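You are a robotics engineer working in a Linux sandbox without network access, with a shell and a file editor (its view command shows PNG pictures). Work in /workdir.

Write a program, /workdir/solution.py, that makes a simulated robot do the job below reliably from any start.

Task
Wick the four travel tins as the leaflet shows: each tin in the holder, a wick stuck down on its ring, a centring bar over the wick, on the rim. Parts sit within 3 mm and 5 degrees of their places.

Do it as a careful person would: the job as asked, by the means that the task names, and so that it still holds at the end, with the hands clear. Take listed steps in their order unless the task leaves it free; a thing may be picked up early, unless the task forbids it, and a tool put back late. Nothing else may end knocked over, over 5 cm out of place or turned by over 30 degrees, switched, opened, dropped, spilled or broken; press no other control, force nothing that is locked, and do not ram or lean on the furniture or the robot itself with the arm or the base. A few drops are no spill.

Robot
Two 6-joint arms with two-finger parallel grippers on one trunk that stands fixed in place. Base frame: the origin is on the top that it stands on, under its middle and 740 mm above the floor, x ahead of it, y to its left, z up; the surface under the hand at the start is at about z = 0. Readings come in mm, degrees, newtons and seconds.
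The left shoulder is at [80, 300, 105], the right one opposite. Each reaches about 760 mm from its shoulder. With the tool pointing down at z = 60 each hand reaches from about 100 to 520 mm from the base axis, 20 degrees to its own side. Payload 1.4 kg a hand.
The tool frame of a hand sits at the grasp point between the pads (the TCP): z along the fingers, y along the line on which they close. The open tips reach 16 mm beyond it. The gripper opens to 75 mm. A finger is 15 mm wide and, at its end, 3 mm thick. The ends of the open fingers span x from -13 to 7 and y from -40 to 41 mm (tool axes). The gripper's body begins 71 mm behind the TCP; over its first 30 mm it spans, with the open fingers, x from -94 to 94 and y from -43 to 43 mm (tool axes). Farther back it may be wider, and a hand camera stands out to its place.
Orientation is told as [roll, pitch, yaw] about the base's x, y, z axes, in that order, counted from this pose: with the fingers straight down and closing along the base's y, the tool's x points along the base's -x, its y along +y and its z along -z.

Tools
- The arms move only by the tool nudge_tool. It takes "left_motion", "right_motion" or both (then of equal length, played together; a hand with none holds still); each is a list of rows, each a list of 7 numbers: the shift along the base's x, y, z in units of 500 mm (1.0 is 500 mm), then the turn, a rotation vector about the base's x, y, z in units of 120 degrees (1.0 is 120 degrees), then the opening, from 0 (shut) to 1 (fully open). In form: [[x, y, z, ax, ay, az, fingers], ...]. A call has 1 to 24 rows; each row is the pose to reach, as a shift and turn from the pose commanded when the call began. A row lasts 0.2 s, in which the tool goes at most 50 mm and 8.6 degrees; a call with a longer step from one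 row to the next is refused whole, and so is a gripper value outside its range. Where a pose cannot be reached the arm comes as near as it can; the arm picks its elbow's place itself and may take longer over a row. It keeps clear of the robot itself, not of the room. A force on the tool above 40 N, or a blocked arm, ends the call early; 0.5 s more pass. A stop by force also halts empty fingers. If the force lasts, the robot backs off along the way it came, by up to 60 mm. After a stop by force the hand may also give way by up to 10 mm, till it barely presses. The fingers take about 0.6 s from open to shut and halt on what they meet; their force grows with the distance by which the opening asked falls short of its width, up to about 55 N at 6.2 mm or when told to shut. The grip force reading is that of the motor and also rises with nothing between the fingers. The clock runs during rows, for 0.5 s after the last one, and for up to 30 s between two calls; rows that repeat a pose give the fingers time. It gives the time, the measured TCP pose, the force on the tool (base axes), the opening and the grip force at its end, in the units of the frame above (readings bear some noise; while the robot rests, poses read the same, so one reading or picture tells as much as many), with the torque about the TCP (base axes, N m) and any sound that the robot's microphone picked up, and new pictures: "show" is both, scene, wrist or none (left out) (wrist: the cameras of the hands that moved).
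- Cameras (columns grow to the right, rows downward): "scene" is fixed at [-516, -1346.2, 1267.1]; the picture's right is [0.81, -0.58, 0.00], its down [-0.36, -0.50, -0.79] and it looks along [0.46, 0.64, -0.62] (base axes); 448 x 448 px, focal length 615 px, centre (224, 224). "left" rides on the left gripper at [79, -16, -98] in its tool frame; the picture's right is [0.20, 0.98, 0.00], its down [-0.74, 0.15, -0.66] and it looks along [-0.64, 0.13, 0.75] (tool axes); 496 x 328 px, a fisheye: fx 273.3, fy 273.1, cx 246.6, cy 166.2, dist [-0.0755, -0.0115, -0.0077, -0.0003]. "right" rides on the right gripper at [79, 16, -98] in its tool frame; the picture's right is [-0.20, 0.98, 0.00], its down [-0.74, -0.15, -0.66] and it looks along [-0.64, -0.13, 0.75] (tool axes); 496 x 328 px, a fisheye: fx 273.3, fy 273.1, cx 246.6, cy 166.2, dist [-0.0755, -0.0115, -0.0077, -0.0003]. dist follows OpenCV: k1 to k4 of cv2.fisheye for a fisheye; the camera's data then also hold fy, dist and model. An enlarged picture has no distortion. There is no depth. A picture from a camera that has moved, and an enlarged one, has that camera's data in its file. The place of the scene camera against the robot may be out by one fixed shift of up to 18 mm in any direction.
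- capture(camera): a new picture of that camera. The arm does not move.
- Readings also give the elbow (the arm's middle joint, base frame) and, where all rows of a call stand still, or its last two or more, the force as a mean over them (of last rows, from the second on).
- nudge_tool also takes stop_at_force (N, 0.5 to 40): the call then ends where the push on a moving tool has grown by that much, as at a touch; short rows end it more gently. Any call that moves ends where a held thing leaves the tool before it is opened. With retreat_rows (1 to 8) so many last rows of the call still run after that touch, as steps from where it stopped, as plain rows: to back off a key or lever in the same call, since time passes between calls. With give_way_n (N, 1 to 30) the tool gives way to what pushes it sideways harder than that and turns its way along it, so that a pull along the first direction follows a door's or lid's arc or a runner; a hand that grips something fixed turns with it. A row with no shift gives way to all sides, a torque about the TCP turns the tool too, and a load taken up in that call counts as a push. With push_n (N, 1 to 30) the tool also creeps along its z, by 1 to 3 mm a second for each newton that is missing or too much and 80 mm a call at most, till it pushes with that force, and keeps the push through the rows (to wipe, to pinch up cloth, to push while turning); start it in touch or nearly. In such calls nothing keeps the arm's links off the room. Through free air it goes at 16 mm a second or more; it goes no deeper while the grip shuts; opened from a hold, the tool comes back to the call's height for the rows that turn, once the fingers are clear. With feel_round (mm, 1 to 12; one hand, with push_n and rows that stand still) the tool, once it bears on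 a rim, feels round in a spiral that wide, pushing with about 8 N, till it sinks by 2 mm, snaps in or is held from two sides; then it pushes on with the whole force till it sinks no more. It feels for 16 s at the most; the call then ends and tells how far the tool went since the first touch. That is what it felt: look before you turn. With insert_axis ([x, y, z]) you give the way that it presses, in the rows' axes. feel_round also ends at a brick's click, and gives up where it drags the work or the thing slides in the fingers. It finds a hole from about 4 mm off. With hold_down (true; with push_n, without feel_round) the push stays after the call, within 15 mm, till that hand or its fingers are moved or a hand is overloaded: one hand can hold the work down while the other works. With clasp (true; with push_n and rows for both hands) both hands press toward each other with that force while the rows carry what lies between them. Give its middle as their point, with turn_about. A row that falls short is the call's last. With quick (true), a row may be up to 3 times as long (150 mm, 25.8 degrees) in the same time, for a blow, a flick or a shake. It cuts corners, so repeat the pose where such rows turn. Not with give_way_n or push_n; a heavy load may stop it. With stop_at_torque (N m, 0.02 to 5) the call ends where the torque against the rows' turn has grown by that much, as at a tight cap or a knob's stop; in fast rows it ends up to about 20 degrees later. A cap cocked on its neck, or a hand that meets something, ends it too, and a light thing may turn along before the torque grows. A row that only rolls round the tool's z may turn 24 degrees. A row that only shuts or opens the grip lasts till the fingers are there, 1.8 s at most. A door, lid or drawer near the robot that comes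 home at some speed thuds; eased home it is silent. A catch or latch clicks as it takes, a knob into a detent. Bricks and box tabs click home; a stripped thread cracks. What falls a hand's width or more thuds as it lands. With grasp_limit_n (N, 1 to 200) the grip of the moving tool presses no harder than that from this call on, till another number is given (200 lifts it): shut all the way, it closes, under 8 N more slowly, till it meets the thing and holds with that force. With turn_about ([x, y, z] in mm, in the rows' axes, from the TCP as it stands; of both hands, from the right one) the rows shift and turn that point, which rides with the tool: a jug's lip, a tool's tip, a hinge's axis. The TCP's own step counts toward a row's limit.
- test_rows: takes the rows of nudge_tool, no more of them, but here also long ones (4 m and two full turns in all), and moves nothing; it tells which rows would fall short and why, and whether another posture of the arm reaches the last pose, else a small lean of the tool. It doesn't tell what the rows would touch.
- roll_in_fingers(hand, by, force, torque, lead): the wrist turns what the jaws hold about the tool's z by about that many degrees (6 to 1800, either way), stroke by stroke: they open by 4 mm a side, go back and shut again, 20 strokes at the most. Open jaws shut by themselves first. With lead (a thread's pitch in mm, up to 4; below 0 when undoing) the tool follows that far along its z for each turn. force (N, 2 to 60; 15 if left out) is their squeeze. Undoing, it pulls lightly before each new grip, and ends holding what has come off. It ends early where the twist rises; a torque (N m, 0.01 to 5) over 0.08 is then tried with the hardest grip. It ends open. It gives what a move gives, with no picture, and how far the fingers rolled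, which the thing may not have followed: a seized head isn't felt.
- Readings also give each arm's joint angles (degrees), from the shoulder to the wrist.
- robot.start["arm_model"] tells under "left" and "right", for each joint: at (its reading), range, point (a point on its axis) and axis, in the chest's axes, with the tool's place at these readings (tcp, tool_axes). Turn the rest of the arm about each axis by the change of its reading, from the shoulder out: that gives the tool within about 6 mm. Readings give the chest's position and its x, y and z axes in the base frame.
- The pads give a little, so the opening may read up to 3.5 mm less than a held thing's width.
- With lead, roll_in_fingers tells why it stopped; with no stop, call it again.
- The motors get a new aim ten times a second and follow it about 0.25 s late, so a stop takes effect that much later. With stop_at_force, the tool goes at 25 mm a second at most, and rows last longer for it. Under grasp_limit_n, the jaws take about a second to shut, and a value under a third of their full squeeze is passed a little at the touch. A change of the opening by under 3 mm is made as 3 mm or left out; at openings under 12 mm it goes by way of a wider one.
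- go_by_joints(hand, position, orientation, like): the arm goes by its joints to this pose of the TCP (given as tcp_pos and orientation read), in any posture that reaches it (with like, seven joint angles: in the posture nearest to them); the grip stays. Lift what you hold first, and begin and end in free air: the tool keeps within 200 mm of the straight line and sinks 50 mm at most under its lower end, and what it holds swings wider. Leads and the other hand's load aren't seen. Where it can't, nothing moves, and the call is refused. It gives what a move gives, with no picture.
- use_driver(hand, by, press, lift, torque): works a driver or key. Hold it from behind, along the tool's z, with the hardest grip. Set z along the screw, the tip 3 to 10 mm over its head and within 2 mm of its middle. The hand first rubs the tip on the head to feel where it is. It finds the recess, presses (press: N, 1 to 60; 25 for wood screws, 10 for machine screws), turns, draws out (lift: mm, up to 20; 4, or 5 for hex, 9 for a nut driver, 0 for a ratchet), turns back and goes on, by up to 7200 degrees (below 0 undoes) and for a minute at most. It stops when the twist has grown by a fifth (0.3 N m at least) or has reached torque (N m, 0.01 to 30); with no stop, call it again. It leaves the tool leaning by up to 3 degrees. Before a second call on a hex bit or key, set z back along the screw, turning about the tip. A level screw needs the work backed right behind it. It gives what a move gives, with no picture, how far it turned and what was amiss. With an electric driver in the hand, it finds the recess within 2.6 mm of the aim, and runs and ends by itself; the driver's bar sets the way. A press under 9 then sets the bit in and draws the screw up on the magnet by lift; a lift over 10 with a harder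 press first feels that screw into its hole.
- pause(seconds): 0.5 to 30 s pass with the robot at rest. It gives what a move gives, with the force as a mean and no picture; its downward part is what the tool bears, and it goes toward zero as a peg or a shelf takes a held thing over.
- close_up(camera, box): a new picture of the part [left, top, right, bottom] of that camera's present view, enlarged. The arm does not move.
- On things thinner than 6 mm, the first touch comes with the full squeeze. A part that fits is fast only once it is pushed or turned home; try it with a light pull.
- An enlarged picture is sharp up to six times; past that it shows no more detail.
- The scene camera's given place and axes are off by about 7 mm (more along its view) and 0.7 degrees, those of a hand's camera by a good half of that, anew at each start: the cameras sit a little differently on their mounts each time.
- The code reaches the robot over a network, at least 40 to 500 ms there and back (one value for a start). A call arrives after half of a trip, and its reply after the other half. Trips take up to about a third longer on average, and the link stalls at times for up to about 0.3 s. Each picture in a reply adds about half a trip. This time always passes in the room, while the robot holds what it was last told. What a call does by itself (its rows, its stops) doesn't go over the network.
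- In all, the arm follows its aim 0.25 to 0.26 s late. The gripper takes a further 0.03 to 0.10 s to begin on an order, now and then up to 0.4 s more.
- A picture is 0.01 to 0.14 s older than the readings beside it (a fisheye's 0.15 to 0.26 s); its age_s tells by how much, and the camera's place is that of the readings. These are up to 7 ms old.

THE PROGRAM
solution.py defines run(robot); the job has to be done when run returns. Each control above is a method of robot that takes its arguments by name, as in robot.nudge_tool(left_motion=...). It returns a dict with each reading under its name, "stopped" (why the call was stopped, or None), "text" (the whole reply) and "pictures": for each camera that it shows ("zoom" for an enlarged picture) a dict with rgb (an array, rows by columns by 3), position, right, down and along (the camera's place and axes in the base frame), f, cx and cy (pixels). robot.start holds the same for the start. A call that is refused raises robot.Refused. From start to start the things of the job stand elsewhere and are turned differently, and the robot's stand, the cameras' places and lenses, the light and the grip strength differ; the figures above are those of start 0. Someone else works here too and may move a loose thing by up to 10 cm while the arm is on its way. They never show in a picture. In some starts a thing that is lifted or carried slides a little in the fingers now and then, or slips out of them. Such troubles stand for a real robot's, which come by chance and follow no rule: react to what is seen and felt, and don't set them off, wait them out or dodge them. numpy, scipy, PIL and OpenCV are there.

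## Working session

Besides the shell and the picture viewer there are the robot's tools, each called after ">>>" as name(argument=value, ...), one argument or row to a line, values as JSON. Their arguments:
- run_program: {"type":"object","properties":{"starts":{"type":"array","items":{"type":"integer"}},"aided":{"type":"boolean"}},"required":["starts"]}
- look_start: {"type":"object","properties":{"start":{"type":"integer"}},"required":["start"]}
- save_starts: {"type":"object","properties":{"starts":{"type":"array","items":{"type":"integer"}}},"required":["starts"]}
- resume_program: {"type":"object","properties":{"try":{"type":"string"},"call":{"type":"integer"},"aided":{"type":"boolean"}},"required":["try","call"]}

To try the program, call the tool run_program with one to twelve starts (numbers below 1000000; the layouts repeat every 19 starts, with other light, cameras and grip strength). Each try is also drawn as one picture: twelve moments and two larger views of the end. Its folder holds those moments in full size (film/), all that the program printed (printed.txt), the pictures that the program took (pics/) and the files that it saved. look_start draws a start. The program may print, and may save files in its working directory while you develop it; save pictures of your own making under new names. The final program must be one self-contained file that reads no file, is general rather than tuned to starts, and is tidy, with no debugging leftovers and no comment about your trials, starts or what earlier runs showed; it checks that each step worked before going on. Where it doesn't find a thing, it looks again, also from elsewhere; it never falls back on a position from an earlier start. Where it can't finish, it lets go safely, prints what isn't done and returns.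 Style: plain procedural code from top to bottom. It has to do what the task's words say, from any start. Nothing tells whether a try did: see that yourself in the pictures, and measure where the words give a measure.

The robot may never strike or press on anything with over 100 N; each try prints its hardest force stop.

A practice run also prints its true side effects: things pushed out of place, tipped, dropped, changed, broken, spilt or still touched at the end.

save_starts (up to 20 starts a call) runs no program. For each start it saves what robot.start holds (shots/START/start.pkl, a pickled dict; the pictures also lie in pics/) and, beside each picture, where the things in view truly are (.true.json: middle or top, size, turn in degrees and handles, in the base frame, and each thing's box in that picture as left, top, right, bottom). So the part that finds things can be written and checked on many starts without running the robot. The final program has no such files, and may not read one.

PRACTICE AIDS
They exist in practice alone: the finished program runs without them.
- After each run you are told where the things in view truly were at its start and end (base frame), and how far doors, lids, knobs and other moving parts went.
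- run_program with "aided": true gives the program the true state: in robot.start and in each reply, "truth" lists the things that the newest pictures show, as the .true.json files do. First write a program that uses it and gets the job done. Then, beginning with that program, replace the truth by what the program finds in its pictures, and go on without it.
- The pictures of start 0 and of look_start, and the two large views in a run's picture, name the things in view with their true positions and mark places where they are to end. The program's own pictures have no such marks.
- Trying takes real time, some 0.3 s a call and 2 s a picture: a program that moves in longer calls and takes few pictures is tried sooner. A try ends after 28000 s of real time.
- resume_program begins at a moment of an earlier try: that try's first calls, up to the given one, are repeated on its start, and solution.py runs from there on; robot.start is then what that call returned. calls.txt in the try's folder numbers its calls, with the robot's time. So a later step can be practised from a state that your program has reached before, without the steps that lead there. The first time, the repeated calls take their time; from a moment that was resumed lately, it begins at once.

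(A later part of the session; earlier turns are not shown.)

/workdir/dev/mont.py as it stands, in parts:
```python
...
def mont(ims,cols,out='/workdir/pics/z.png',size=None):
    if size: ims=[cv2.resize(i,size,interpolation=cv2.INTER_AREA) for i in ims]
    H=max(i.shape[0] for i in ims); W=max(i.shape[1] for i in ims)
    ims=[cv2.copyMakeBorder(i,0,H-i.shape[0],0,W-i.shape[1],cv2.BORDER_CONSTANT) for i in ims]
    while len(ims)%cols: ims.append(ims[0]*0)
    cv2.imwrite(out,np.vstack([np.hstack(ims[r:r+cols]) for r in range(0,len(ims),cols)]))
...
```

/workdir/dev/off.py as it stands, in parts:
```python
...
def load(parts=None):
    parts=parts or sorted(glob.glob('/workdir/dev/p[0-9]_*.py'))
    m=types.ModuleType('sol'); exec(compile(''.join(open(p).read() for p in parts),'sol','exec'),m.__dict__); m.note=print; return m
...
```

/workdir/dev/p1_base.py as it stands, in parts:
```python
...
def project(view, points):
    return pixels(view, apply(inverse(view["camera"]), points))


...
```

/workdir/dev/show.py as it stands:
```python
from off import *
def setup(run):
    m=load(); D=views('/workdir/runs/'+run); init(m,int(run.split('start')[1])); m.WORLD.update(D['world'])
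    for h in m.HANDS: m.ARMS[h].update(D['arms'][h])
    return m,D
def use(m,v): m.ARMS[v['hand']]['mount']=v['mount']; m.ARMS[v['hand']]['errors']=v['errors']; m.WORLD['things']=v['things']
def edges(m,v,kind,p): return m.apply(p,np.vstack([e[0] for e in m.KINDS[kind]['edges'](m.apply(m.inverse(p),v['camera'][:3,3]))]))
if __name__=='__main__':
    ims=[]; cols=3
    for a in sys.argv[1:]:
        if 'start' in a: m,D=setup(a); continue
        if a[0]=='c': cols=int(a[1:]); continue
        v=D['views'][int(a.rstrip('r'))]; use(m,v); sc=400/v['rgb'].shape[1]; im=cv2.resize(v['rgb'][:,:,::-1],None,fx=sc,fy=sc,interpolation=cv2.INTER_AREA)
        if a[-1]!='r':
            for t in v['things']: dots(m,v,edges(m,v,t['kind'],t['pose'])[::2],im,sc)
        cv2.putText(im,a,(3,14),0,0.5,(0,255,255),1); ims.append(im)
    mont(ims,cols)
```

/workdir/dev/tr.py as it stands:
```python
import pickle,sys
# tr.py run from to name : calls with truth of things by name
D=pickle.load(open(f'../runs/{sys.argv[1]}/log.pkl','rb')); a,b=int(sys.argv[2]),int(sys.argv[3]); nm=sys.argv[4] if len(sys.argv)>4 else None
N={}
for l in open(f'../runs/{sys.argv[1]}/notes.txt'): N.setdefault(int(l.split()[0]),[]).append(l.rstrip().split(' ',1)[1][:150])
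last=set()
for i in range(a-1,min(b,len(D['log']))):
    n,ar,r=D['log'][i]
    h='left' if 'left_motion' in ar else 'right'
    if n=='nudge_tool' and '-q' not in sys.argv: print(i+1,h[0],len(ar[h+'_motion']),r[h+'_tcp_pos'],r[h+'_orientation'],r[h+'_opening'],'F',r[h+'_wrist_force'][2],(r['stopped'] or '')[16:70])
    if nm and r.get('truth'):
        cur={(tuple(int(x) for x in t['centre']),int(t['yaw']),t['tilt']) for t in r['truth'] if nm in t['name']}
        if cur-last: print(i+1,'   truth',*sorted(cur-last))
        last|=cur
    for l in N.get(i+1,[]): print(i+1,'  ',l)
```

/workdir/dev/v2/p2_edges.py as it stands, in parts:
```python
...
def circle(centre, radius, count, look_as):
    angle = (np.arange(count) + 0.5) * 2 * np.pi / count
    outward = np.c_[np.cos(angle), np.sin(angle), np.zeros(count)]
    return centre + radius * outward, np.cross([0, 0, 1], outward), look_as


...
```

>>> run_program(
  starts=[19,21,22,24,25,26,28,30],
  aided=true,
)

```text
start 19: the program ran to its end; ended at 712 s after 436 calls; force stops 0; side effects: none; picture: runs/019_start19/film.png
truly, at the start (base frame, mm): travel tin middle [214.0, 223.0, 19.0], turned -63.0 degrees; tabbed wick middle [441.0, -93.0, 51.0], turned 92.0 degrees; centring bar middle [459.0, -623.0, 11.0], turned 170.0 degrees; travel tin middle [413.0, 194.0, 19.0], turned -127.0 degrees; tabbed wick middle [442.0, -141.0, 51.0], turned 92.0 degrees; centring bar middle [238.0, -425.0, 11.0], turned 106.0 degrees; travel tin middle [340.0, 74.0, 19.0], turned -80.0 degrees; tabbed wick middle [444.0, -189.0, 51.0], turned 92.0 degrees; centring bar middle [336.0, -545.0, 11.0], turned 11.0 degrees; travel tin middle [149.0, -71.0, 19.0], turned 65.0 degrees; tabbed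 wick middle [445.0, -237.0, 51.0], turned 92.0 degrees; centring bar middle [397.0, -415.0, 11.0], turned -85.0 degrees; wick plate middle [438.0, -166.0, 3.0], turned -88.0 degrees; leaflet middle [585.0, -175.0, 133.0], turned -90.0 degrees; wick spool middle [630.0, 325.0, 40.0], turned 90.0 degrees; lid carton middle [630.0, -655.0, 40.0], turned -97.0 degrees
truly, at the end (base frame, mm): travel tin middle [425.0, -7.0, 29.0], turned -100.0 degrees; tabbed wick middle [322.0, -40.0, 55.0], turned 74.0 degrees; centring bar middle [321.0, -39.0, 48.0], turned 180.0 degrees; travel tin middle [321.0, -40.0, 25.0], turned -156.0 degrees; tabbed wick middle [321.0, -221.0, 55.0], turned 43.0 degrees; centring bar middle [397.0, -150.0, 11.0], turned 36.0 degrees; travel tin middle [320.0, -220.0, 25.0], turned -111.0 degrees; tabbed wick middle [305.0, -326.0, 43.0], turned 19.0 degrees; centring bar middle [320.0, -220.0, 48.0], turned -1.0 degrees; travel tin middle [320.0, -309.0, 25.0], turned -11.0 degrees; tabbed wick middle [397.0, -279.0, 15.0], turned 124.0 degrees; mould tube middle [340.0, 810.0, 45.0], turned 90.0 degrees; mould tube middle [408.0, 845.0, 45.0], turned 90.0 degrees
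90 Trying again: the tin is not where it was.
103 fell tin [243.0, 175.0, 19.0] 0 56
112 Trying again: the tin slipped out of the fingers.
125 fell tin [256.0, 171.0, 19.0] 0 32
190 Trying again: the tin slipped out of the fingers.
205 fell tin [425.0, -7.0, 29.0] 90 134
266 Trying again: the wick slipped out of the fingers.
277 fell wick [305.0, -326.0, 43.0] 53 82
290 Trying again: the wick slipped out of the fingers.
301 fell wick [397.0, -279.0, 15.0] 100 25
338 Trying again: the bar slipped out of the fingers.
353 fell bar [235.0, -422.0, 11.0] 0 1
365 Trying again: the bar slipped out of the fingers.
377 fell bar [397.0, -152.0, 11.0] 104 72
390 Trying again: the bar slipped out of the fingers.
405 fell bar [384.0, -178.0, 21.0] 73 48
436 Not done: pocket 1 has no wick; pocket 1 has no bar; pocket 3 has no tin; pocket 3 has no wick; pocket 3 has no bar.
clock 712.0 calls 436 views 119 cpu 81

start 21: the program ran to its end; ended at 625 s after 441 calls; force stops 0; side effects: none; picture: runs/019_start21/film.png
truly, at the start (base frame, mm): travel tin middle [142.0, -25.0, 19.0], turned 116.0 degrees; tabbed wick middle [461.0, -101.0, 51.0], turned 95.0 degrees; centring bar middle [439.0, -406.0, 11.0], turned 82.0 degrees; travel tin middle [443.0, 40.0, 19.0], turned -58.0 degrees; tabbed wick middle [466.0, -149.0, 51.0], turned 95.0 degrees; centring bar middle [458.0, -318.0, 11.0], turned -16.0 degrees; travel tin middle [362.0, 157.0, 19.0], turned -124.0 degrees; tabbed wick middle [470.0, -197.0, 51.0], turned 95.0 degrees; centring bar middle [415.0, -572.0, 11.0], turned -53.0 degrees; travel tin middle [534.0, 152.0, 19.0], turned 80.0 degrees; tabbed wick middle [474.0, -245.0, 51.0], turned 95.0 degrees; centring bar middle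 [156.0, -571.0, 11.0], turned 93.0 degrees; wick plate middle [463.0, -174.0, 3.0], turned -85.0 degrees; wick spool middle [630.0, 325.0, 40.0], turned 90.0 degrees; leaflet middle [619.0, -175.0, 133.0], turned -90.0 degrees; lid carton middle [630.0, -655.0, 40.0], turned -97.0 degrees
truly, at the end (base frame, mm): travel tin middle [320.0, -310.0, 25.0], turned 71.0 degrees; tabbed wick middle [319.0, -311.0, 55.0], turned 63.0 degrees; centring bar middle [386.0, -121.0, 12.0], turned -138.0 degrees; travel tin middle [320.0, -130.0, 25.0], turned -54.0 degrees; tabbed wick middle [321.0, -40.0, 55.0], turned 78.0 degrees; centring bar middle [485.0, -281.0, 11.0], turned 70.0 degrees; travel tin middle [320.0, -39.0, 25.0], turned -154.0 degrees; tabbed wick middle [319.0, -130.0, 55.0], turned 62.0 degrees; centring bar middle [318.0, -311.0, 48.0], turned 0.0 degrees; travel tin middle [484.0, -37.0, 29.0], turned -171.0 degrees; tabbed wick middle [474.0, -245.0, 51.0], turned 95.0 degrees; centring bar middle [319.0, -131.0, 48.0], turned -180.0 degrees
127 Trying again: the tin slipped out of the fingers.
139 fell tin [484.0, -37.0, 29.0] 90 132
183 Trying again: the wick slipped out of the fingers.
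194 fell wick [410.0, -130.0, 45.0] 0 36
205 Trying again: the wick slipped out of the fingers.
216 fell wick [399.0, -132.0, 45.0] 0 46
307 Trying again: the bar slipped out of the fingers.
320 fell bar [319.0, -311.0, 48.0] 0 1
331 Trying again: the bar slipped out of the fingers.
344 fell bar [155.0, -566.0, 11.0] 0 4
381 Trying again: the bar slipped out of the fingers.
393 fell bar [402.0, -202.0, 11.0] 0 17
405 Trying again: the bar slipped out of the fingers.
416 fell bar [485.0, -281.0, 11.0] 180 100
428 Trying again: the bar slipped out of the fingers.
439 fell bar [386.0, -121.0, 12.0] 173 40
441 Not done: pocket 2 has no tin; pocket 2 has no wick; pocket 2 has no bar; pocket 4 has no bar.
clock 625.3 calls 441 views 119 cpu 84

start 22: the program ran to its end; ended at 947 s after 531 calls; force stops 0; side effects: none; picture: runs/019_start22/film.png
truly, at the start (base frame, mm): travel tin middle [349.0, 197.0, 19.0], turned -94.0 degrees; tabbed wick middle [471.0, -111.0, 51.0], turned 73.0 degrees; centring bar middle [454.0, -626.0, 11.0], turned -78.0 degrees; travel tin middle [126.0, -88.0, 19.0], turned -22.0 degrees; tabbed wick middle [457.0, -157.0, 51.0], turned 73.0 degrees; centring bar middle [465.0, -442.0, 11.0], turned 84.0 degrees; travel tin middle [327.0, 79.0, 19.0], turned -89.0 degrees; tabbed wick middle [443.0, -203.0, 51.0], turned 73.0 degrees; centring bar middle [225.0, -546.0, 11.0], turned -54.0 degrees; travel tin middle [243.0, 105.0, 19.0], turned 100.0 degrees; tabbed wick middle [428.0, -249.0, 51.0], turned 73.0 degrees; centring bar middle [310.0, -598.0, 11.0], turned 4.0 degrees; wick plate middle [445.0, -179.0, 3.0], turned -107.0 degrees; wick spool middle [630.0, 325.0, 40.0], turned 90.0 degrees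; leaflet middle [619.0, -175.0, 133.0], turned -90.0 degrees; lid carton middle [630.0, -655.0, 40.0], turned -97.0 degrees
truly, at the end (base frame, mm): travel tin middle [320.0, -40.0, 25.0], turned -134.0 degrees; tabbed wick middle [319.0, -40.0, 55.0], turned 105.0 degrees; centring bar middle [320.0, -219.0, 48.0], turned 0.0 degrees; travel tin middle [319.0, -220.0, 25.0], turned -61.0 degrees; tabbed wick middle [450.0, -164.0, 10.0], turned -179.0 degrees; centring bar middle [316.0, -300.0, 38.0], turned 128.0 degrees; travel tin middle [320.0, -130.0, 25.0], turned -75.0 degrees; tabbed wick middle [319.0, -310.0, 55.0], turned 27.0 degrees; centring bar middle [403.0, -282.0, 9.0], turned -26.0 degrees; travel tin middle [320.0, -310.0, 25.0], turned 31.0 degrees; tabbed wick middle [319.0, -220.0, 55.0], turned 43.0 degrees; centring bar middle [319.0, -40.0, 48.0], turned 1.0 degrees; mould tube middle [340.0, 810.0, 45.0], turned 90.0 degrees; mould tube middle [408.0, 845.0, 45.0], turned 90.0 degrees; wick plate middle [445.0, -178.0, 3.0], turned -107.0 degrees
123 Trying again: the tin slipped out of the fingers.
135 fell tin [241.0, 100.0, 19.0] 0 49
171 Trying again: the tin slipped out of the fingers.
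185 fell tin [186.0, -121.0, 19.0] 0 44
196 Trying again: the tin slipped out of the fingers.
209 fell tin [229.0, -126.0, 19.0] 0 46
298 Trying again: the right hand was stopped on its way.
320 fell wick [450.0, -164.0, 10.0] 94 10
358 Trying again: the bar slipped out of the fingers.
370 fell bar [217.0, -535.0, 11.0] 0 41
373 Trying again: the bar is not where it was.
384 fell bar [189.0, -594.0, 11.0] 0 65
395 Trying again: the bar slipped out of the fingers.
406 fell bar [403.0, -282.0, 9.0] 90 42
419 Trying again: the bar slipped out of the fingers.
430 fell bar [303.0, -598.0, 11.0] 0 35
441 Trying again: the bar slipped out of the fingers.
452 fell bar [330.0, -418.0, 11.0] 0 25
491 Trying again: the bar slipped out of the fingers.
502 fell bar [316.0, -300.0, 38.0] 112 15
531 Not done: pocket 1 has no bar; pocket 3 has no wick; pocket 3 has no bar.
clock 946.8 calls 531 views 147 cpu 103

start 24: the program ran to its end; ended at 701 s after 464 calls; force stops 0; side effects: none; picture: runs/019_start24/film.png
truly, at the start (base frame, mm): travel tin middle [507.0, 197.0, 19.0], turned -133.0 degrees; tabbed wick middle [454.0, -31.0, 51.0], turned 99.0 degrees; centring bar middle [356.0, -536.0, 11.0], turned -172.0 degrees; travel tin middle [427.0, 106.0, 19.0], turned -81.0 degrees; tabbed wick middle [462.0, -79.0, 51.0], turned 99.0 degrees; centring bar middle [421.0, -677.0, 11.0], turned -102.0 degrees; travel tin middle [314.0, 166.0, 19.0], turned -156.0 degrees; tabbed wick middle [470.0, -126.0, 51.0], turned 99.0 degrees; centring bar middle [281.0, -639.0, 11.0], turned 112.0 degrees; travel tin middle [212.0, -8.0, 19.0], turned -19.0 degrees; tabbed wick middle [478.0, -173.0, 51.0], turned 99.0 degrees; centring bar middle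 [440.0, -403.0, 11.0], turned 126.0 degrees; wick plate middle [461.0, -103.0, 3.0], turned -81.0 degrees; wick spool middle [630.0, 325.0, 40.0], turned 90.0 degrees; leaflet middle [619.0, -175.0, 133.0], turned -90.0 degrees; lid carton middle [630.0, -655.0, 40.0], turned -97.0 degrees
truly, at the end (base frame, mm): travel tin middle [320.0, -130.0, 25.0], turned 180.0 degrees; tabbed wick middle [321.0, -41.0, 55.0], turned 86.0 degrees; centring bar middle [269.0, -384.0, 9.0], turned 145.0 degrees; travel tin middle [321.0, -41.0, 25.0], turned -113.0 degrees; tabbed wick middle [320.0, -220.0, 55.0], turned 71.0 degrees; centring bar middle [515.0, 61.0, 11.0], turned 147.0 degrees; travel tin middle [319.0, -220.0, 25.0], turned -173.0 degrees; tabbed wick middle [319.0, -311.0, 55.0], turned 43.0 degrees; centring bar middle [245.0, -409.0, 11.0], turned 81.0 degrees; travel tin middle [320.0, -311.0, 25.0], turned -81.0 degrees; tabbed wick middle [321.0, -129.0, 55.0], turned 130.0 degrees; centring bar middle [318.0, -220.0, 48.0], turned 180.0 degrees
213 Trying again: the wick slipped out of the fingers.
224 fell wick [345.0, -285.0, 61.0] 0 27
309 Trying again: the bar slipped out of the fingers.
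322 fell bar [252.0, -602.0, 11.0] 0 55
334 Trying again: the bar slipped out of the fingers.
347 fell bar [262.0, -408.0, 11.0] 180 57
383 Trying again: the bar slipped out of the fingers.
395 fell bar [327.0, -423.0, 11.0] 0 24
408 Trying again: the bar slipped out of the fingers.
421 fell bar [269.0, -384.0, 9.0] 90 43
429 Trying again: the bar is not where it was.
438 fell bar [493.0, -682.0, 11.0] 0 71
450 Trying again: the bar slipped out of the fingers.
463 fell bar [245.0, -409.0, 11.0] 180 264
464 Not done: pocket 1 has no bar; pocket 3 has no bar; pocket 4 has no bar.
clock 700.6 calls 464 views 127 cpu 85

start 25: the program ran to its end; ended at 620 s after 441 calls; force stops 0; side effects: none; picture: runs/019_start25/film.png
truly, at the start (base frame, mm): travel tin middle [336.0, 178.0, 19.0], turned -39.0 degrees; tabbed wick middle [470.0, -112.0, 51.0], turned 83.0 degrees; centring bar middle [352.0, -635.0, 11.0], turned 111.0 degrees; travel tin middle [557.0, 160.0, 19.0], turned 62.0 degrees; tabbed wick middle [464.0, -160.0, 51.0], turned 83.0 degrees; centring bar middle [251.0, -643.0, 11.0], turned -173.0 degrees; travel tin middle [452.0, 1.0, 19.0], turned -73.0 degrees; tabbed wick middle [459.0, -208.0, 51.0], turned 83.0 degrees; centring bar middle [337.0, -465.0, 11.0], turned 140.0 degrees; travel tin middle [204.0, -19.0, 19.0], turned 85.0 degrees; tabbed wick middle [453.0, -255.0, 51.0], turned 83.0 degrees; centring bar middle [508.0, -525.0, 11.0], turned 12.0 degrees; wick plate middle [457.0, -183.0, 3.0], turned -97.0 degrees; wick spool middle [630.0, 325.0, 40.0], turned 90.0 degrees; leaflet middle [619.0, -175.0, 133.0], turned -90.0 degrees; lid carton middle [630.0, -655.0, 40.0], turned -97.0 degrees
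truly, at the end (base frame, mm): travel tin middle [320.0, -39.0, 25.0], turned -69.0 degrees; tabbed wick middle [319.0, -129.0, 55.0], turned 53.0 degrees; centring bar middle [375.0, -343.0, 19.0], turned 173.0 degrees; travel tin middle [320.0, -130.0, 25.0], turned 18.0 degrees; tabbed wick middle [319.0, -310.0, 55.0], turned 38.0 degrees; centring bar middle [391.0, -270.0, 9.0], turned -84.0 degrees; travel tin middle [319.0, -310.0, 25.0], turned -164.0 degrees; tabbed wick middle [320.0, -221.0, 55.0], turned 54.0 degrees; centring bar middle [330.0, -184.0, 27.0], turned 177.0 degrees; travel tin middle [320.0, -221.0, 25.0], turned 41.0 degrees; tabbed wick middle [320.0, -41.0, 55.0], turned 78.0 degrees; centring bar middle [319.0, -310.0, 48.0], turned 0.0 degrees
276 Trying again: the bar slipped out of the fingers.
287 fell bar [304.0, -431.0, 11.0] 0 39
299 Trying again: the bar slipped out of the fingers.
311 fell bar [348.0, -630.0, 11.0] 0 41
321 Trying again: the bar slipped out of the fingers.
334 fell bar [300.0, -428.0, 11.0] 0 2
348 Trying again: the bar slipped out of the fingers.
359 fell bar [375.0, -343.0, 19.0] 14 35
372 Trying again: the bar slipped out of the fingers.
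384 fell bar [330.0, -184.0, 27.0] 180 16
397 Trying again: the bar slipped out of the fingers.
410 fell bar [391.0, -270.0, 9.0] 90 97
441 Not done: pocket 2 has no bar; pocket 3 has no bar; pocket 4 has no bar.
clock 619.9 calls 441 views 121 cpu 81

start 26: the program ran to its end; ended at 597 s after 433 calls; force stops 0; side effects: none; picture: runs/019_start26/film.png
truly, at the start (base frame, mm): travel tin middle [197.0, -82.0, 19.0], turned 67.0 degrees; tabbed wick middle [469.0, -95.0, 51.0], turned 89.0 degrees; centring bar middle [487.0, -450.0, 11.0], turned 77.0 degrees; travel tin middle [407.0, 151.0, 19.0], turned 50.0 degrees; tabbed wick middle [468.0, -143.0, 51.0], turned 89.0 degrees; centring bar middle [351.0, -430.0, 11.0], turned 173.0 degrees; travel tin middle [415.0, 50.0, 19.0], turned 6.0 degrees; tabbed wick middle [467.0, -191.0, 51.0], turned 89.0 degrees; centring bar middle [405.0, -531.0, 11.0], turned -165.0 degrees; travel tin middle [410.0, 261.0, 19.0], turned 39.0 degrees; tabbed wick middle [466.0, -239.0, 51.0], turned 89.0 degrees; centring bar middle [171.0, -208.0, 11.0], turned -42.0 degrees; wick plate middle [463.0, -167.0, 3.0], turned -91.0 degrees; leaflet middle [619.0, -175.0, 133.0], turned -90.0 degrees; wick spool middle [630.0, 325.0, 40.0], turned 90.0 degrees; lid carton middle [630.0, -655.0, 40.0], turned -97.0 degrees
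truly, at the end (base frame, mm): travel tin middle [321.0, -310.0, 25.0], turned 1.0 degrees; tabbed wick middle [320.0, -310.0, 55.0], turned 45.0 degrees; centring bar middle [487.0, -450.0, 11.0], turned 77.0 degrees; travel tin middle [319.0, -40.0, 25.0], turned -11.0 degrees; tabbed wick middle [468.0, -143.0, 51.0], turned 89.0 degrees; centring bar middle [321.0, -310.0, 48.0], turned -180.0 degrees; travel tin middle [321.0, -130.0, 25.0], turned -3.0 degrees; tabbed wick middle [320.0, -41.0, 55.0], turned 72.0 degrees; centring bar middle [321.0, -130.0, 48.0], turned -180.0 degrees; travel tin middle [447.0, 2.0, 29.0], turned -104.0 degrees; tabbed wick middle [320.0, -131.0, 55.0], turned 119.0 degrees; centring bar middle [320.0, -40.0, 48.0], turned 0.0 degrees
65 Trying again: the tin is not where it was.
78 fell tin [178.0, 14.0, 19.0] 0 99
89 Trying again: the tin slipped out of the fingers.
101 fell tin [301.0, -109.0, 35.0] 0 25
115 Trying again: the tin slipped out of the fingers.
126 fell tin [446.0, -1.0, 29.0] 90 111
231 Trying again: the wick slipped out of the fingers.
242 fell wick [377.0, -248.0, 45.0] 0 15
278 Trying again: the wick slipped out of the fingers.
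290 fell wick [463.0, -199.0, 51.0] 0 47
433 Not done: pocket 2 has no tin; pocket 2 has no wick; pocket 2 has no bar.
clock 596.5 calls 433 views 113 cpu 80

start 28: the program ran to its end; ended at 564 s after 425 calls; force stops 0; side effects: none; picture: runs/019_start28/film.png
truly, at the start (base frame, mm): travel tin middle [183.0, -130.0, 19.0], turned 104.0 degrees; tabbed wick middle [434.0, -92.0, 51.0], turned 98.0 degrees; centring bar middle [271.0, -563.0, 11.0], turned 55.0 degrees; travel tin middle [174.0, 213.0, 19.0], turned 7.0 degrees; tabbed wick middle [440.0, -140.0, 51.0], turned 98.0 degrees; centring bar middle [423.0, -490.0, 11.0], turned 58.0 degrees; travel tin middle [204.0, 68.0, 19.0], turned 69.0 degrees; tabbed wick middle [447.0, -188.0, 51.0], turned 98.0 degrees; centring bar middle [437.0, -362.0, 11.0], turned -127.0 degrees; travel tin middle [313.0, 210.0, 19.0], turned 48.0 degrees; tabbed wick middle [454.0, -235.0, 51.0], turned 98.0 degrees; centring bar middle [178.0, -268.0, 11.0], turned 152.0 degrees; wick plate middle [439.0, -164.0, 3.0], turned -82.0 degrees; leaflet middle [611.0, -181.0, 133.0], turned -89.0 degrees; wick spool middle [630.0, 325.0, 40.0], turned 90.0 degrees; lid carton middle [630.0, -655.0, 40.0], turned -97.0 degrees
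truly, at the end (base frame, mm): travel tin middle [320.0, -221.0, 25.0], turned 71.0 degrees; tabbed wick middle [320.0, -130.0, 55.0], turned 57.0 degrees; centring bar middle [321.0, -130.0, 48.0], turned -180.0 degrees; travel tin middle [320.0, -39.0, 25.0], turned -55.0 degrees; tabbed wick middle [321.0, -221.0, 55.0], turned 47.0 degrees; centring bar middle [320.0, -221.0, 48.0], turned 0.0 degrees; travel tin middle [319.0, -310.0, 25.0], turned -9.0 degrees; tabbed wick middle [320.0, -40.0, 55.0], turned 79.0 degrees; centring bar middle [319.0, -40.0, 48.0], turned -180.0 degrees; travel tin middle [321.0, -130.0, 25.0], turned -3.0 degrees; tabbed wick middle [319.0, -311.0, 55.0], turned 93.0 degrees; centring bar middle [318.0, -311.0, 48.0], turned -179.0 degrees
141 Trying again: the tin slipped out of the fingers.
152 fell tin [356.0, 114.0, 19.0] 0 39
189 Trying again: the wick slipped out of the fingers.
205 fell wick [427.0, -99.0, 51.0] 0 3
217 Trying again: the wick slipped out of the fingers.
228 fell wick [377.0, -117.0, 45.0] 0 10
425 All four tins are wicked.
clock 564.0 calls 425 views 116 cpu 75

start 30: the program ran to its end; ended at 544 s after 356 calls; force stops 0; side effects: none; picture: runs/019_start30/film.png
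truly, at the start (base frame, mm): travel tin middle [136.0, 73.0, 19.0], turned -114.0 degrees; tabbed wick middle [470.0, -57.0, 51.0], turned 79.0 degrees; centring bar middle [339.0, -458.0, 11.0], turned 171.0 degrees; travel tin middle [557.0, 113.0, 19.0], turned -158.0 degrees; tabbed wick middle [461.0, -104.0, 51.0], turned 79.0 degrees; centring bar middle [222.0, -436.0, 11.0], turned -151.0 degrees; travel tin middle [360.0, 175.0, 19.0], turned -170.0 degrees; tabbed wick middle [451.0, -151.0, 51.0], turned 79.0 degrees; centring bar middle [434.0, -312.0, 11.0], turned 33.0 degrees; travel tin middle [240.0, 57.0, 19.0], turned 56.0 degrees; tabbed wick middle [442.0, -198.0, 51.0], turned 79.0 degrees; centring bar middle [364.0, -579.0, 11.0], turned 78.0 degrees; wick plate middle [451.0, -127.0, 3.0], turned -101.0 degrees; leaflet middle [619.0, -175.0, 133.0], turned -90.0 degrees; wick spool middle [630.0, 325.0, 40.0], turned 90.0 degrees; lid carton middle [630.0, -655.0, 40.0], turned -97.0 degrees
truly, at the end (base frame, mm): travel tin middle [356.0, -149.0, 45.0], turned 149.0 degrees; tabbed wick middle [470.0, -57.0, 51.0], turned 79.0 degrees; centring bar middle [320.0, -40.0, 48.0], turned -180.0 degrees; travel tin middle [394.0, -308.0, 26.0], turned -55.0 degrees; tabbed wick middle [460.0, -104.0, 51.0], turned 79.0 degrees; centring bar middle [222.0, -436.0, 11.0], turned -151.0 degrees; travel tin middle [319.0, -40.0, 25.0], turned 158.0 degrees; tabbed wick middle [320.0, -220.0, 55.0], turned 86.0 degrees; centring bar middle [438.0, -316.0, 11.0], turned 38.0 degrees; travel tin middle [319.0, -220.0, 25.0], turned 1.0 degrees; tabbed wick middle [320.0, -39.0, 55.0], turned 86.0 degrees; centring bar middle [319.0,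 -219.0, 48.0], turned -180.0 degrees
76 Trying again: the tin slipped out of the fingers.
88 fell tin [320.0, -40.0, 25.0] 0 0
128 Trying again: the tin slipped out of the fingers.
141 fell tin [356.0, -149.0, 45.0] 91 69
155 Trying again: the tin slipped out of the fingers.
166 fell tin [426.0, 53.0, 19.0] 0 37
181 Trying again: the tin slipped out of the fingers.
193 fell tin [394.0, -308.0, 26.0] 18 101
229 Trying again: the wick slipped out of the fingers.
240 fell wick [440.0, -160.0, 51.0] 0 41
255 Trying again: the wick slipped out of the fingers.
267 fell wick [321.0, -218.0, 55.0] 0 2
293 Trying again: the bar is not where it was.
302 fell bar [310.0, -529.0, 11.0] 0 77
356 Not done: pocket 1 has no tin; pocket 1 has no wick; pocket 1 has no bar; pocket 3 has no tin; pocket 3 has no wick; pocket 3 has no bar.
clock 543.8 calls 356 views 98 cpu 67
```

```bash
cd /workdir/dev; python3 tr.py 019_start22 284 304 'wick' | cut -c1-220; cat > f1.py <<'E'
from show import *
import os
def cases():
    for r in sorted(glob.glob('../runs/019*')):
        run=os.path.basename(r); D=pickle.load(open(r+'/log.pkl','rb'))
        for rec in D['recs']:
            if rec['tag']=='FELL' and rec['true']: yield run,rec
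if __name__=='__main__':
    ims=[]; last=None
    for run,rec in cases():
        t=rec['true']
        if rec['kind']!=sys.argv[1] or t['tilt']<3: continue
        if run!=last: m,D=setup(run); last=run
        for i in rec['views']:
            v=D['views'][i]; im=cv2.resize(v['rgb'][:,:,::-1],(300,300),interpolation=cv2.INTER_AREA)
            q=m.project(v,t['mine'])*300/v['rgb'].shape[1]; cv2.circle(im,tuple(int(x) for x in q),2,(255,0,255),-1)
            cv2.putText(im,f"{run[-2:]} {i} t{t['tilt']} {v['rgb'].shape[0]} f{v['f']:.0f}",(3,14),0,0.45,(0,255,255),1); ims.append(im)
    mont(ims,4)
E
python3 f1.py tin
```

```text
284 r 3 [443.1, -160.3, 131.0] [-3.8, -21.6, 46.3] 1.9 F -1.2 
284    truth ((319, -310, 55), 27, 0) ((319, -221, 55), 44, 0) ((445, -179, 3), -107, 0) ((447, -166, 99), 72, 0) ((471, -111, 51), 73, 0)
285 r 6 [308.9, -22.6, 143.2] [-1.2, -22.5, 46.3] 23.7 F 0.6 
285    truth ((326, -44, 86), 70, 27)
285    v87 t498 DROP wick 5
286 r 2 [311.1, -24.2, 145.0] [-1.9, -23.2, 46.3] 3.0 F 3.1 
286    truth ((331, -47, 87), 70, 17)
287    v88 t500 held 0 [ -1.8  -6.3  -1.6   1.   -0.2 -14.9]
287    v88 t500 held 0.43 [ 19.7 -17.5  -5.7   1.6  20.7 -32.2]
287    v88 t500 tin 0.82 [-0.4  0.9 -0.5  0.1  0.8  0. ]
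287    v88 t500 aim 55 [-2.7  2.3 -3.6  0.4  0.6  0. ]
288 r 1 [311.0, -24.3, 144.7] [-2.1, -23.6, 46.4] 2.6 F 7.9 
288    truth ((332, -47, 87), 70, 16)
289 r 1 [311.7, -22.7, 142.5] [-1.7, -23.6, 46.2] 3.0 F 8.7 
289    truth ((334, -47, 86), 69, 19)
290 r 1 [310.0, -20.8, 141.4] [-0.9, -23.4, 46.0] 3.3 F 7.2 
290    truth ((334, -46, 85), 68, 22)
291 r 2 [303.1, -21.2, 115.0] [0.8, -21.8, 45.4] 1.5 F -0.1  (right hand): the force on the tool changed by as muc
291    truth ((314, -36, 55), 67, 3)
292    v89 t507 held 0 [-0.3 -0.1 -0.4  0.  -0.1  0.4]
292    v89 t507 held 0.41 [13.4  1.2 -0.7 -0.4  9.7  1.2]
292    v89 t507 tin 0.73 [-0.5  1.2 -0.5 -0.1  0.5  0. ]
292    v89 t507 aim 8 [  8.8  -1.3 -21.4  -0.4  -2.1   0. ]
293 r 1 [323.0, -2.1, 108.9] [0.2, -29.1, 45.6] 1.9 F 14.9 
293    truth ((327, -25, 54), 68, 20)
294 r 1 [324.0, 0.1, 103.3] [0.5, -29.7, 45.2] 1.9 F 20.3 
294    truth ((328, -23, 53), 68, 25)
295 r 1 [322.9, -2.4, 97.0] [0.4, -28.9, 45.0] 1.9 F 25.9 
295    truth ((328, -25, 52), 68, 27)
296 r 1 [321.9, -4.5, 94.5] [-0.1, -28.2, 44.9] 1.9 F 30.4 
296    truth ((327, -27, 52), 69, 28)
297    truth ((327, -28, 52), 70, 29)
297    v90 t513 held 0.52 [-0.2 -1.6 -0.2  0.3 -0.  -4.1]
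297    v90 t513 held 0.50 [-0.3 -1.6 -0.1  0.4 -0.1 -3.9]
297    v90 t513 tin 0 [-3.7 -3.9 -0.9 -0.  -0.3 -0. ]
297    v90 t513 aim 8 [-16.6 -22.4   1.4  -4.1   3.1  -0.1]
298 r 1 [336.5, 10.7, 105.9] [0.7, -33.6, 44.0] 1.5 F 7.4  (right hand): the arm was blocked; the commanded pose
298    truth ((337, -16, 52), 71, 29)
298    v90 t515 STOPPED stopped in row 1 (right hand): the arm was blocked; the commanded pose is now the measured one
298    v90 t515 PRINT Trying again: the right hand was stopped on its way.
299 r 2 [319.3, -9.1, 129.9] [0.0, -26.8, 44.4] 1.5 F -0.2 
299    truth ((313, -41, 78), 73, 37)
300 r 1 [318.4, -9.4, 158.8] [0.0, -26.8, 44.4] 1.5 F -1.4 
300    truth ((312, -42, 108), 73, 37)
301 r 6 [406.3, -168.5, 155.6] [-5.9, -19.1, 76.9] 1.5 F -0.1 
301    truth ((401, -201, 108), 104, 41)
302 r 2 [453.2, -150.6, 132.1] [-5.8, -19.2, 77.5] 1.5 F -1.8 
302    truth ((448, -184, 84), 105, 41)
303    truth ((449, -184, 84), 105, 41)
303    v91 t522 held 0.50 [-4.5 -0.  -2.1  0.  -1.4  1.5]
303    v91 t522 held 0 [-13.6  -5.4   0.7   1.6  -8.2 -15.1]
303    v91 t522 aim 12 [  0.2   0.6 -38.1   0.1  -0.   -0. ]
304 r 2 [454.0, -150.9, 93.4] [-5.4, -18.9, 77.3] 1.5 F 0.5 
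304    truth ((448, -184, 46), 105, 41)
```

View /workdir/pics/z.png

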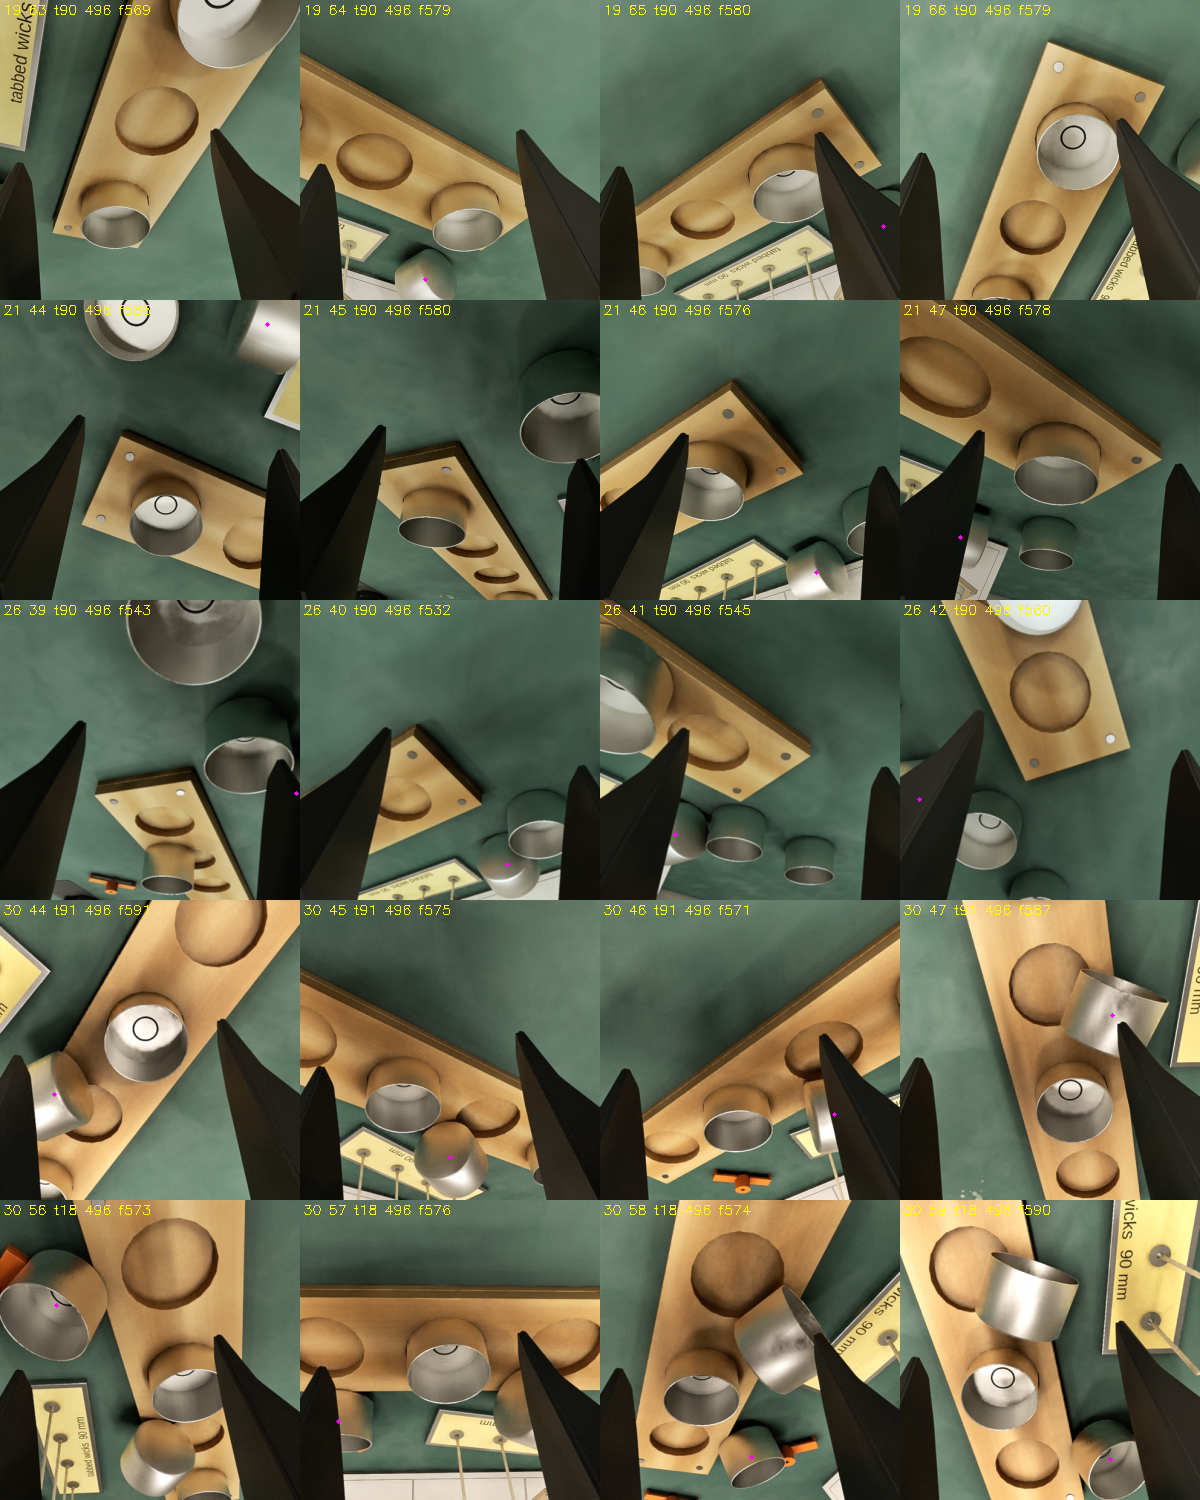

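```bash
cd /workdir/dev; cat > f2.py <<'E'
from f1 import *
ims=[]; last=None
for run,rec in cases():
    t=rec['true']
    if rec['kind'] not in sys.argv[1] or t['tilt']<3: continue
    if run!=last: m,D=setup(run); last=run
    for i in rec['views']:
        v=D['views'][i]; q=m.project(v,t['mine']); h=70 if rec['kind']=='bar' else 110
        M=np.array([[75/h,0,75-q[0]*75/h],[0,75/h,75-q[1]*75/h]]); im=cv2.warpAffine(np.ascontiguousarray(v['rgb'][:,:,::-1]),M,(150,150))
        cv2.putText(im,f"{run[-2:]} {i} t{t['tilt']}",(3,11),0,0.38,(0,255,255),1); ims.append(im)
mont(ims,8)
E
python3 f2.py barwick; cat ../runs/01[5-8]*/notes.txt | grep " held " | awk '{print ($5>0.55)?"ok":"bad"}' | sort | uniq -c; grep -H -A1 " held " ../runs/01[5-8]*/notes.txt | grep " held " | awk '$5<=0.55' | cut -c9-120
```

```text
     16 bad
   1033 ok
015_start26/notes.txt:191 v65 t250 held 0.35 [ 3.6 -2.3  1.7  0.9 -0.8 -8.5]
015_start30/notes.txt:272 v81 t360 held 0.54 [ 0.   0.2 -0.  -0.1 -0.   0.4]
016_start32/notes.txt:329 v135 t432 held 0.49 [-0.2 -0.4 -0.1 -0.5 -0.4  2.4]
016_start32/notes.txt:329 v135 t432 held 0.44 [-2.7 -0.6  1.8 -0.5 -1.8  0.6]
016_start32/notes.txt:333 v137 t435 held 0.53 [-0.9 -0.7  0.1  0.2 -0.7 -1.3]
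016_start32/notes.txt:333 v137 t435 held 0.45 [-3.4 -1.1  2.2  0.  -2.2 -1.7]
016_start32/notes.txt:343 v139 t444 held 0.53 [-0.4 -1.  -1.   0.3  2.9 -3.1]
016_start37/notes.txt:85 v33 t141 held 0 [ 0.1 -0.   0.8 -0.1  0.5  1. ]
016_start42/notes.txt:126 v45 t175 held 0 [ 0.5  0.5  2.7 -0.2  0.8  0.7]
017_start55/notes.txt:389 v102 t486 held 0.53 [ 1.2 -0.3 -1.7  0.   0.1  0.9]
017_start58/notes.txt:404 v104 t590 held 0.41 [  0.3  -2.7  -2.1   0.4   0.1 -14.8]
018_start75/notes.txt:128 v45 t198 held 0 [-0.6  0.2 -0.2 -0.2 -0.1  1.9]
018_start75/notes.txt:128 v45 t198 held 0 [ 2.9  0.4 -3.3 -0.2  5.2  1.3]
018_start86/notes.txt:99 v39 t143 held 0 [-2.3  0.4 -3.2 -0.3 -0.8  1.9]
018_start86/notes.txt:99 v39 t143 held 0 [-3.3  0.2  1.  -0.1 -4.3  0.4]
018_start93/notes.txt:362 v97 t534 held 0.54 [ 0.9  0.5 -0.6  0.2  0.2  4.8]
```

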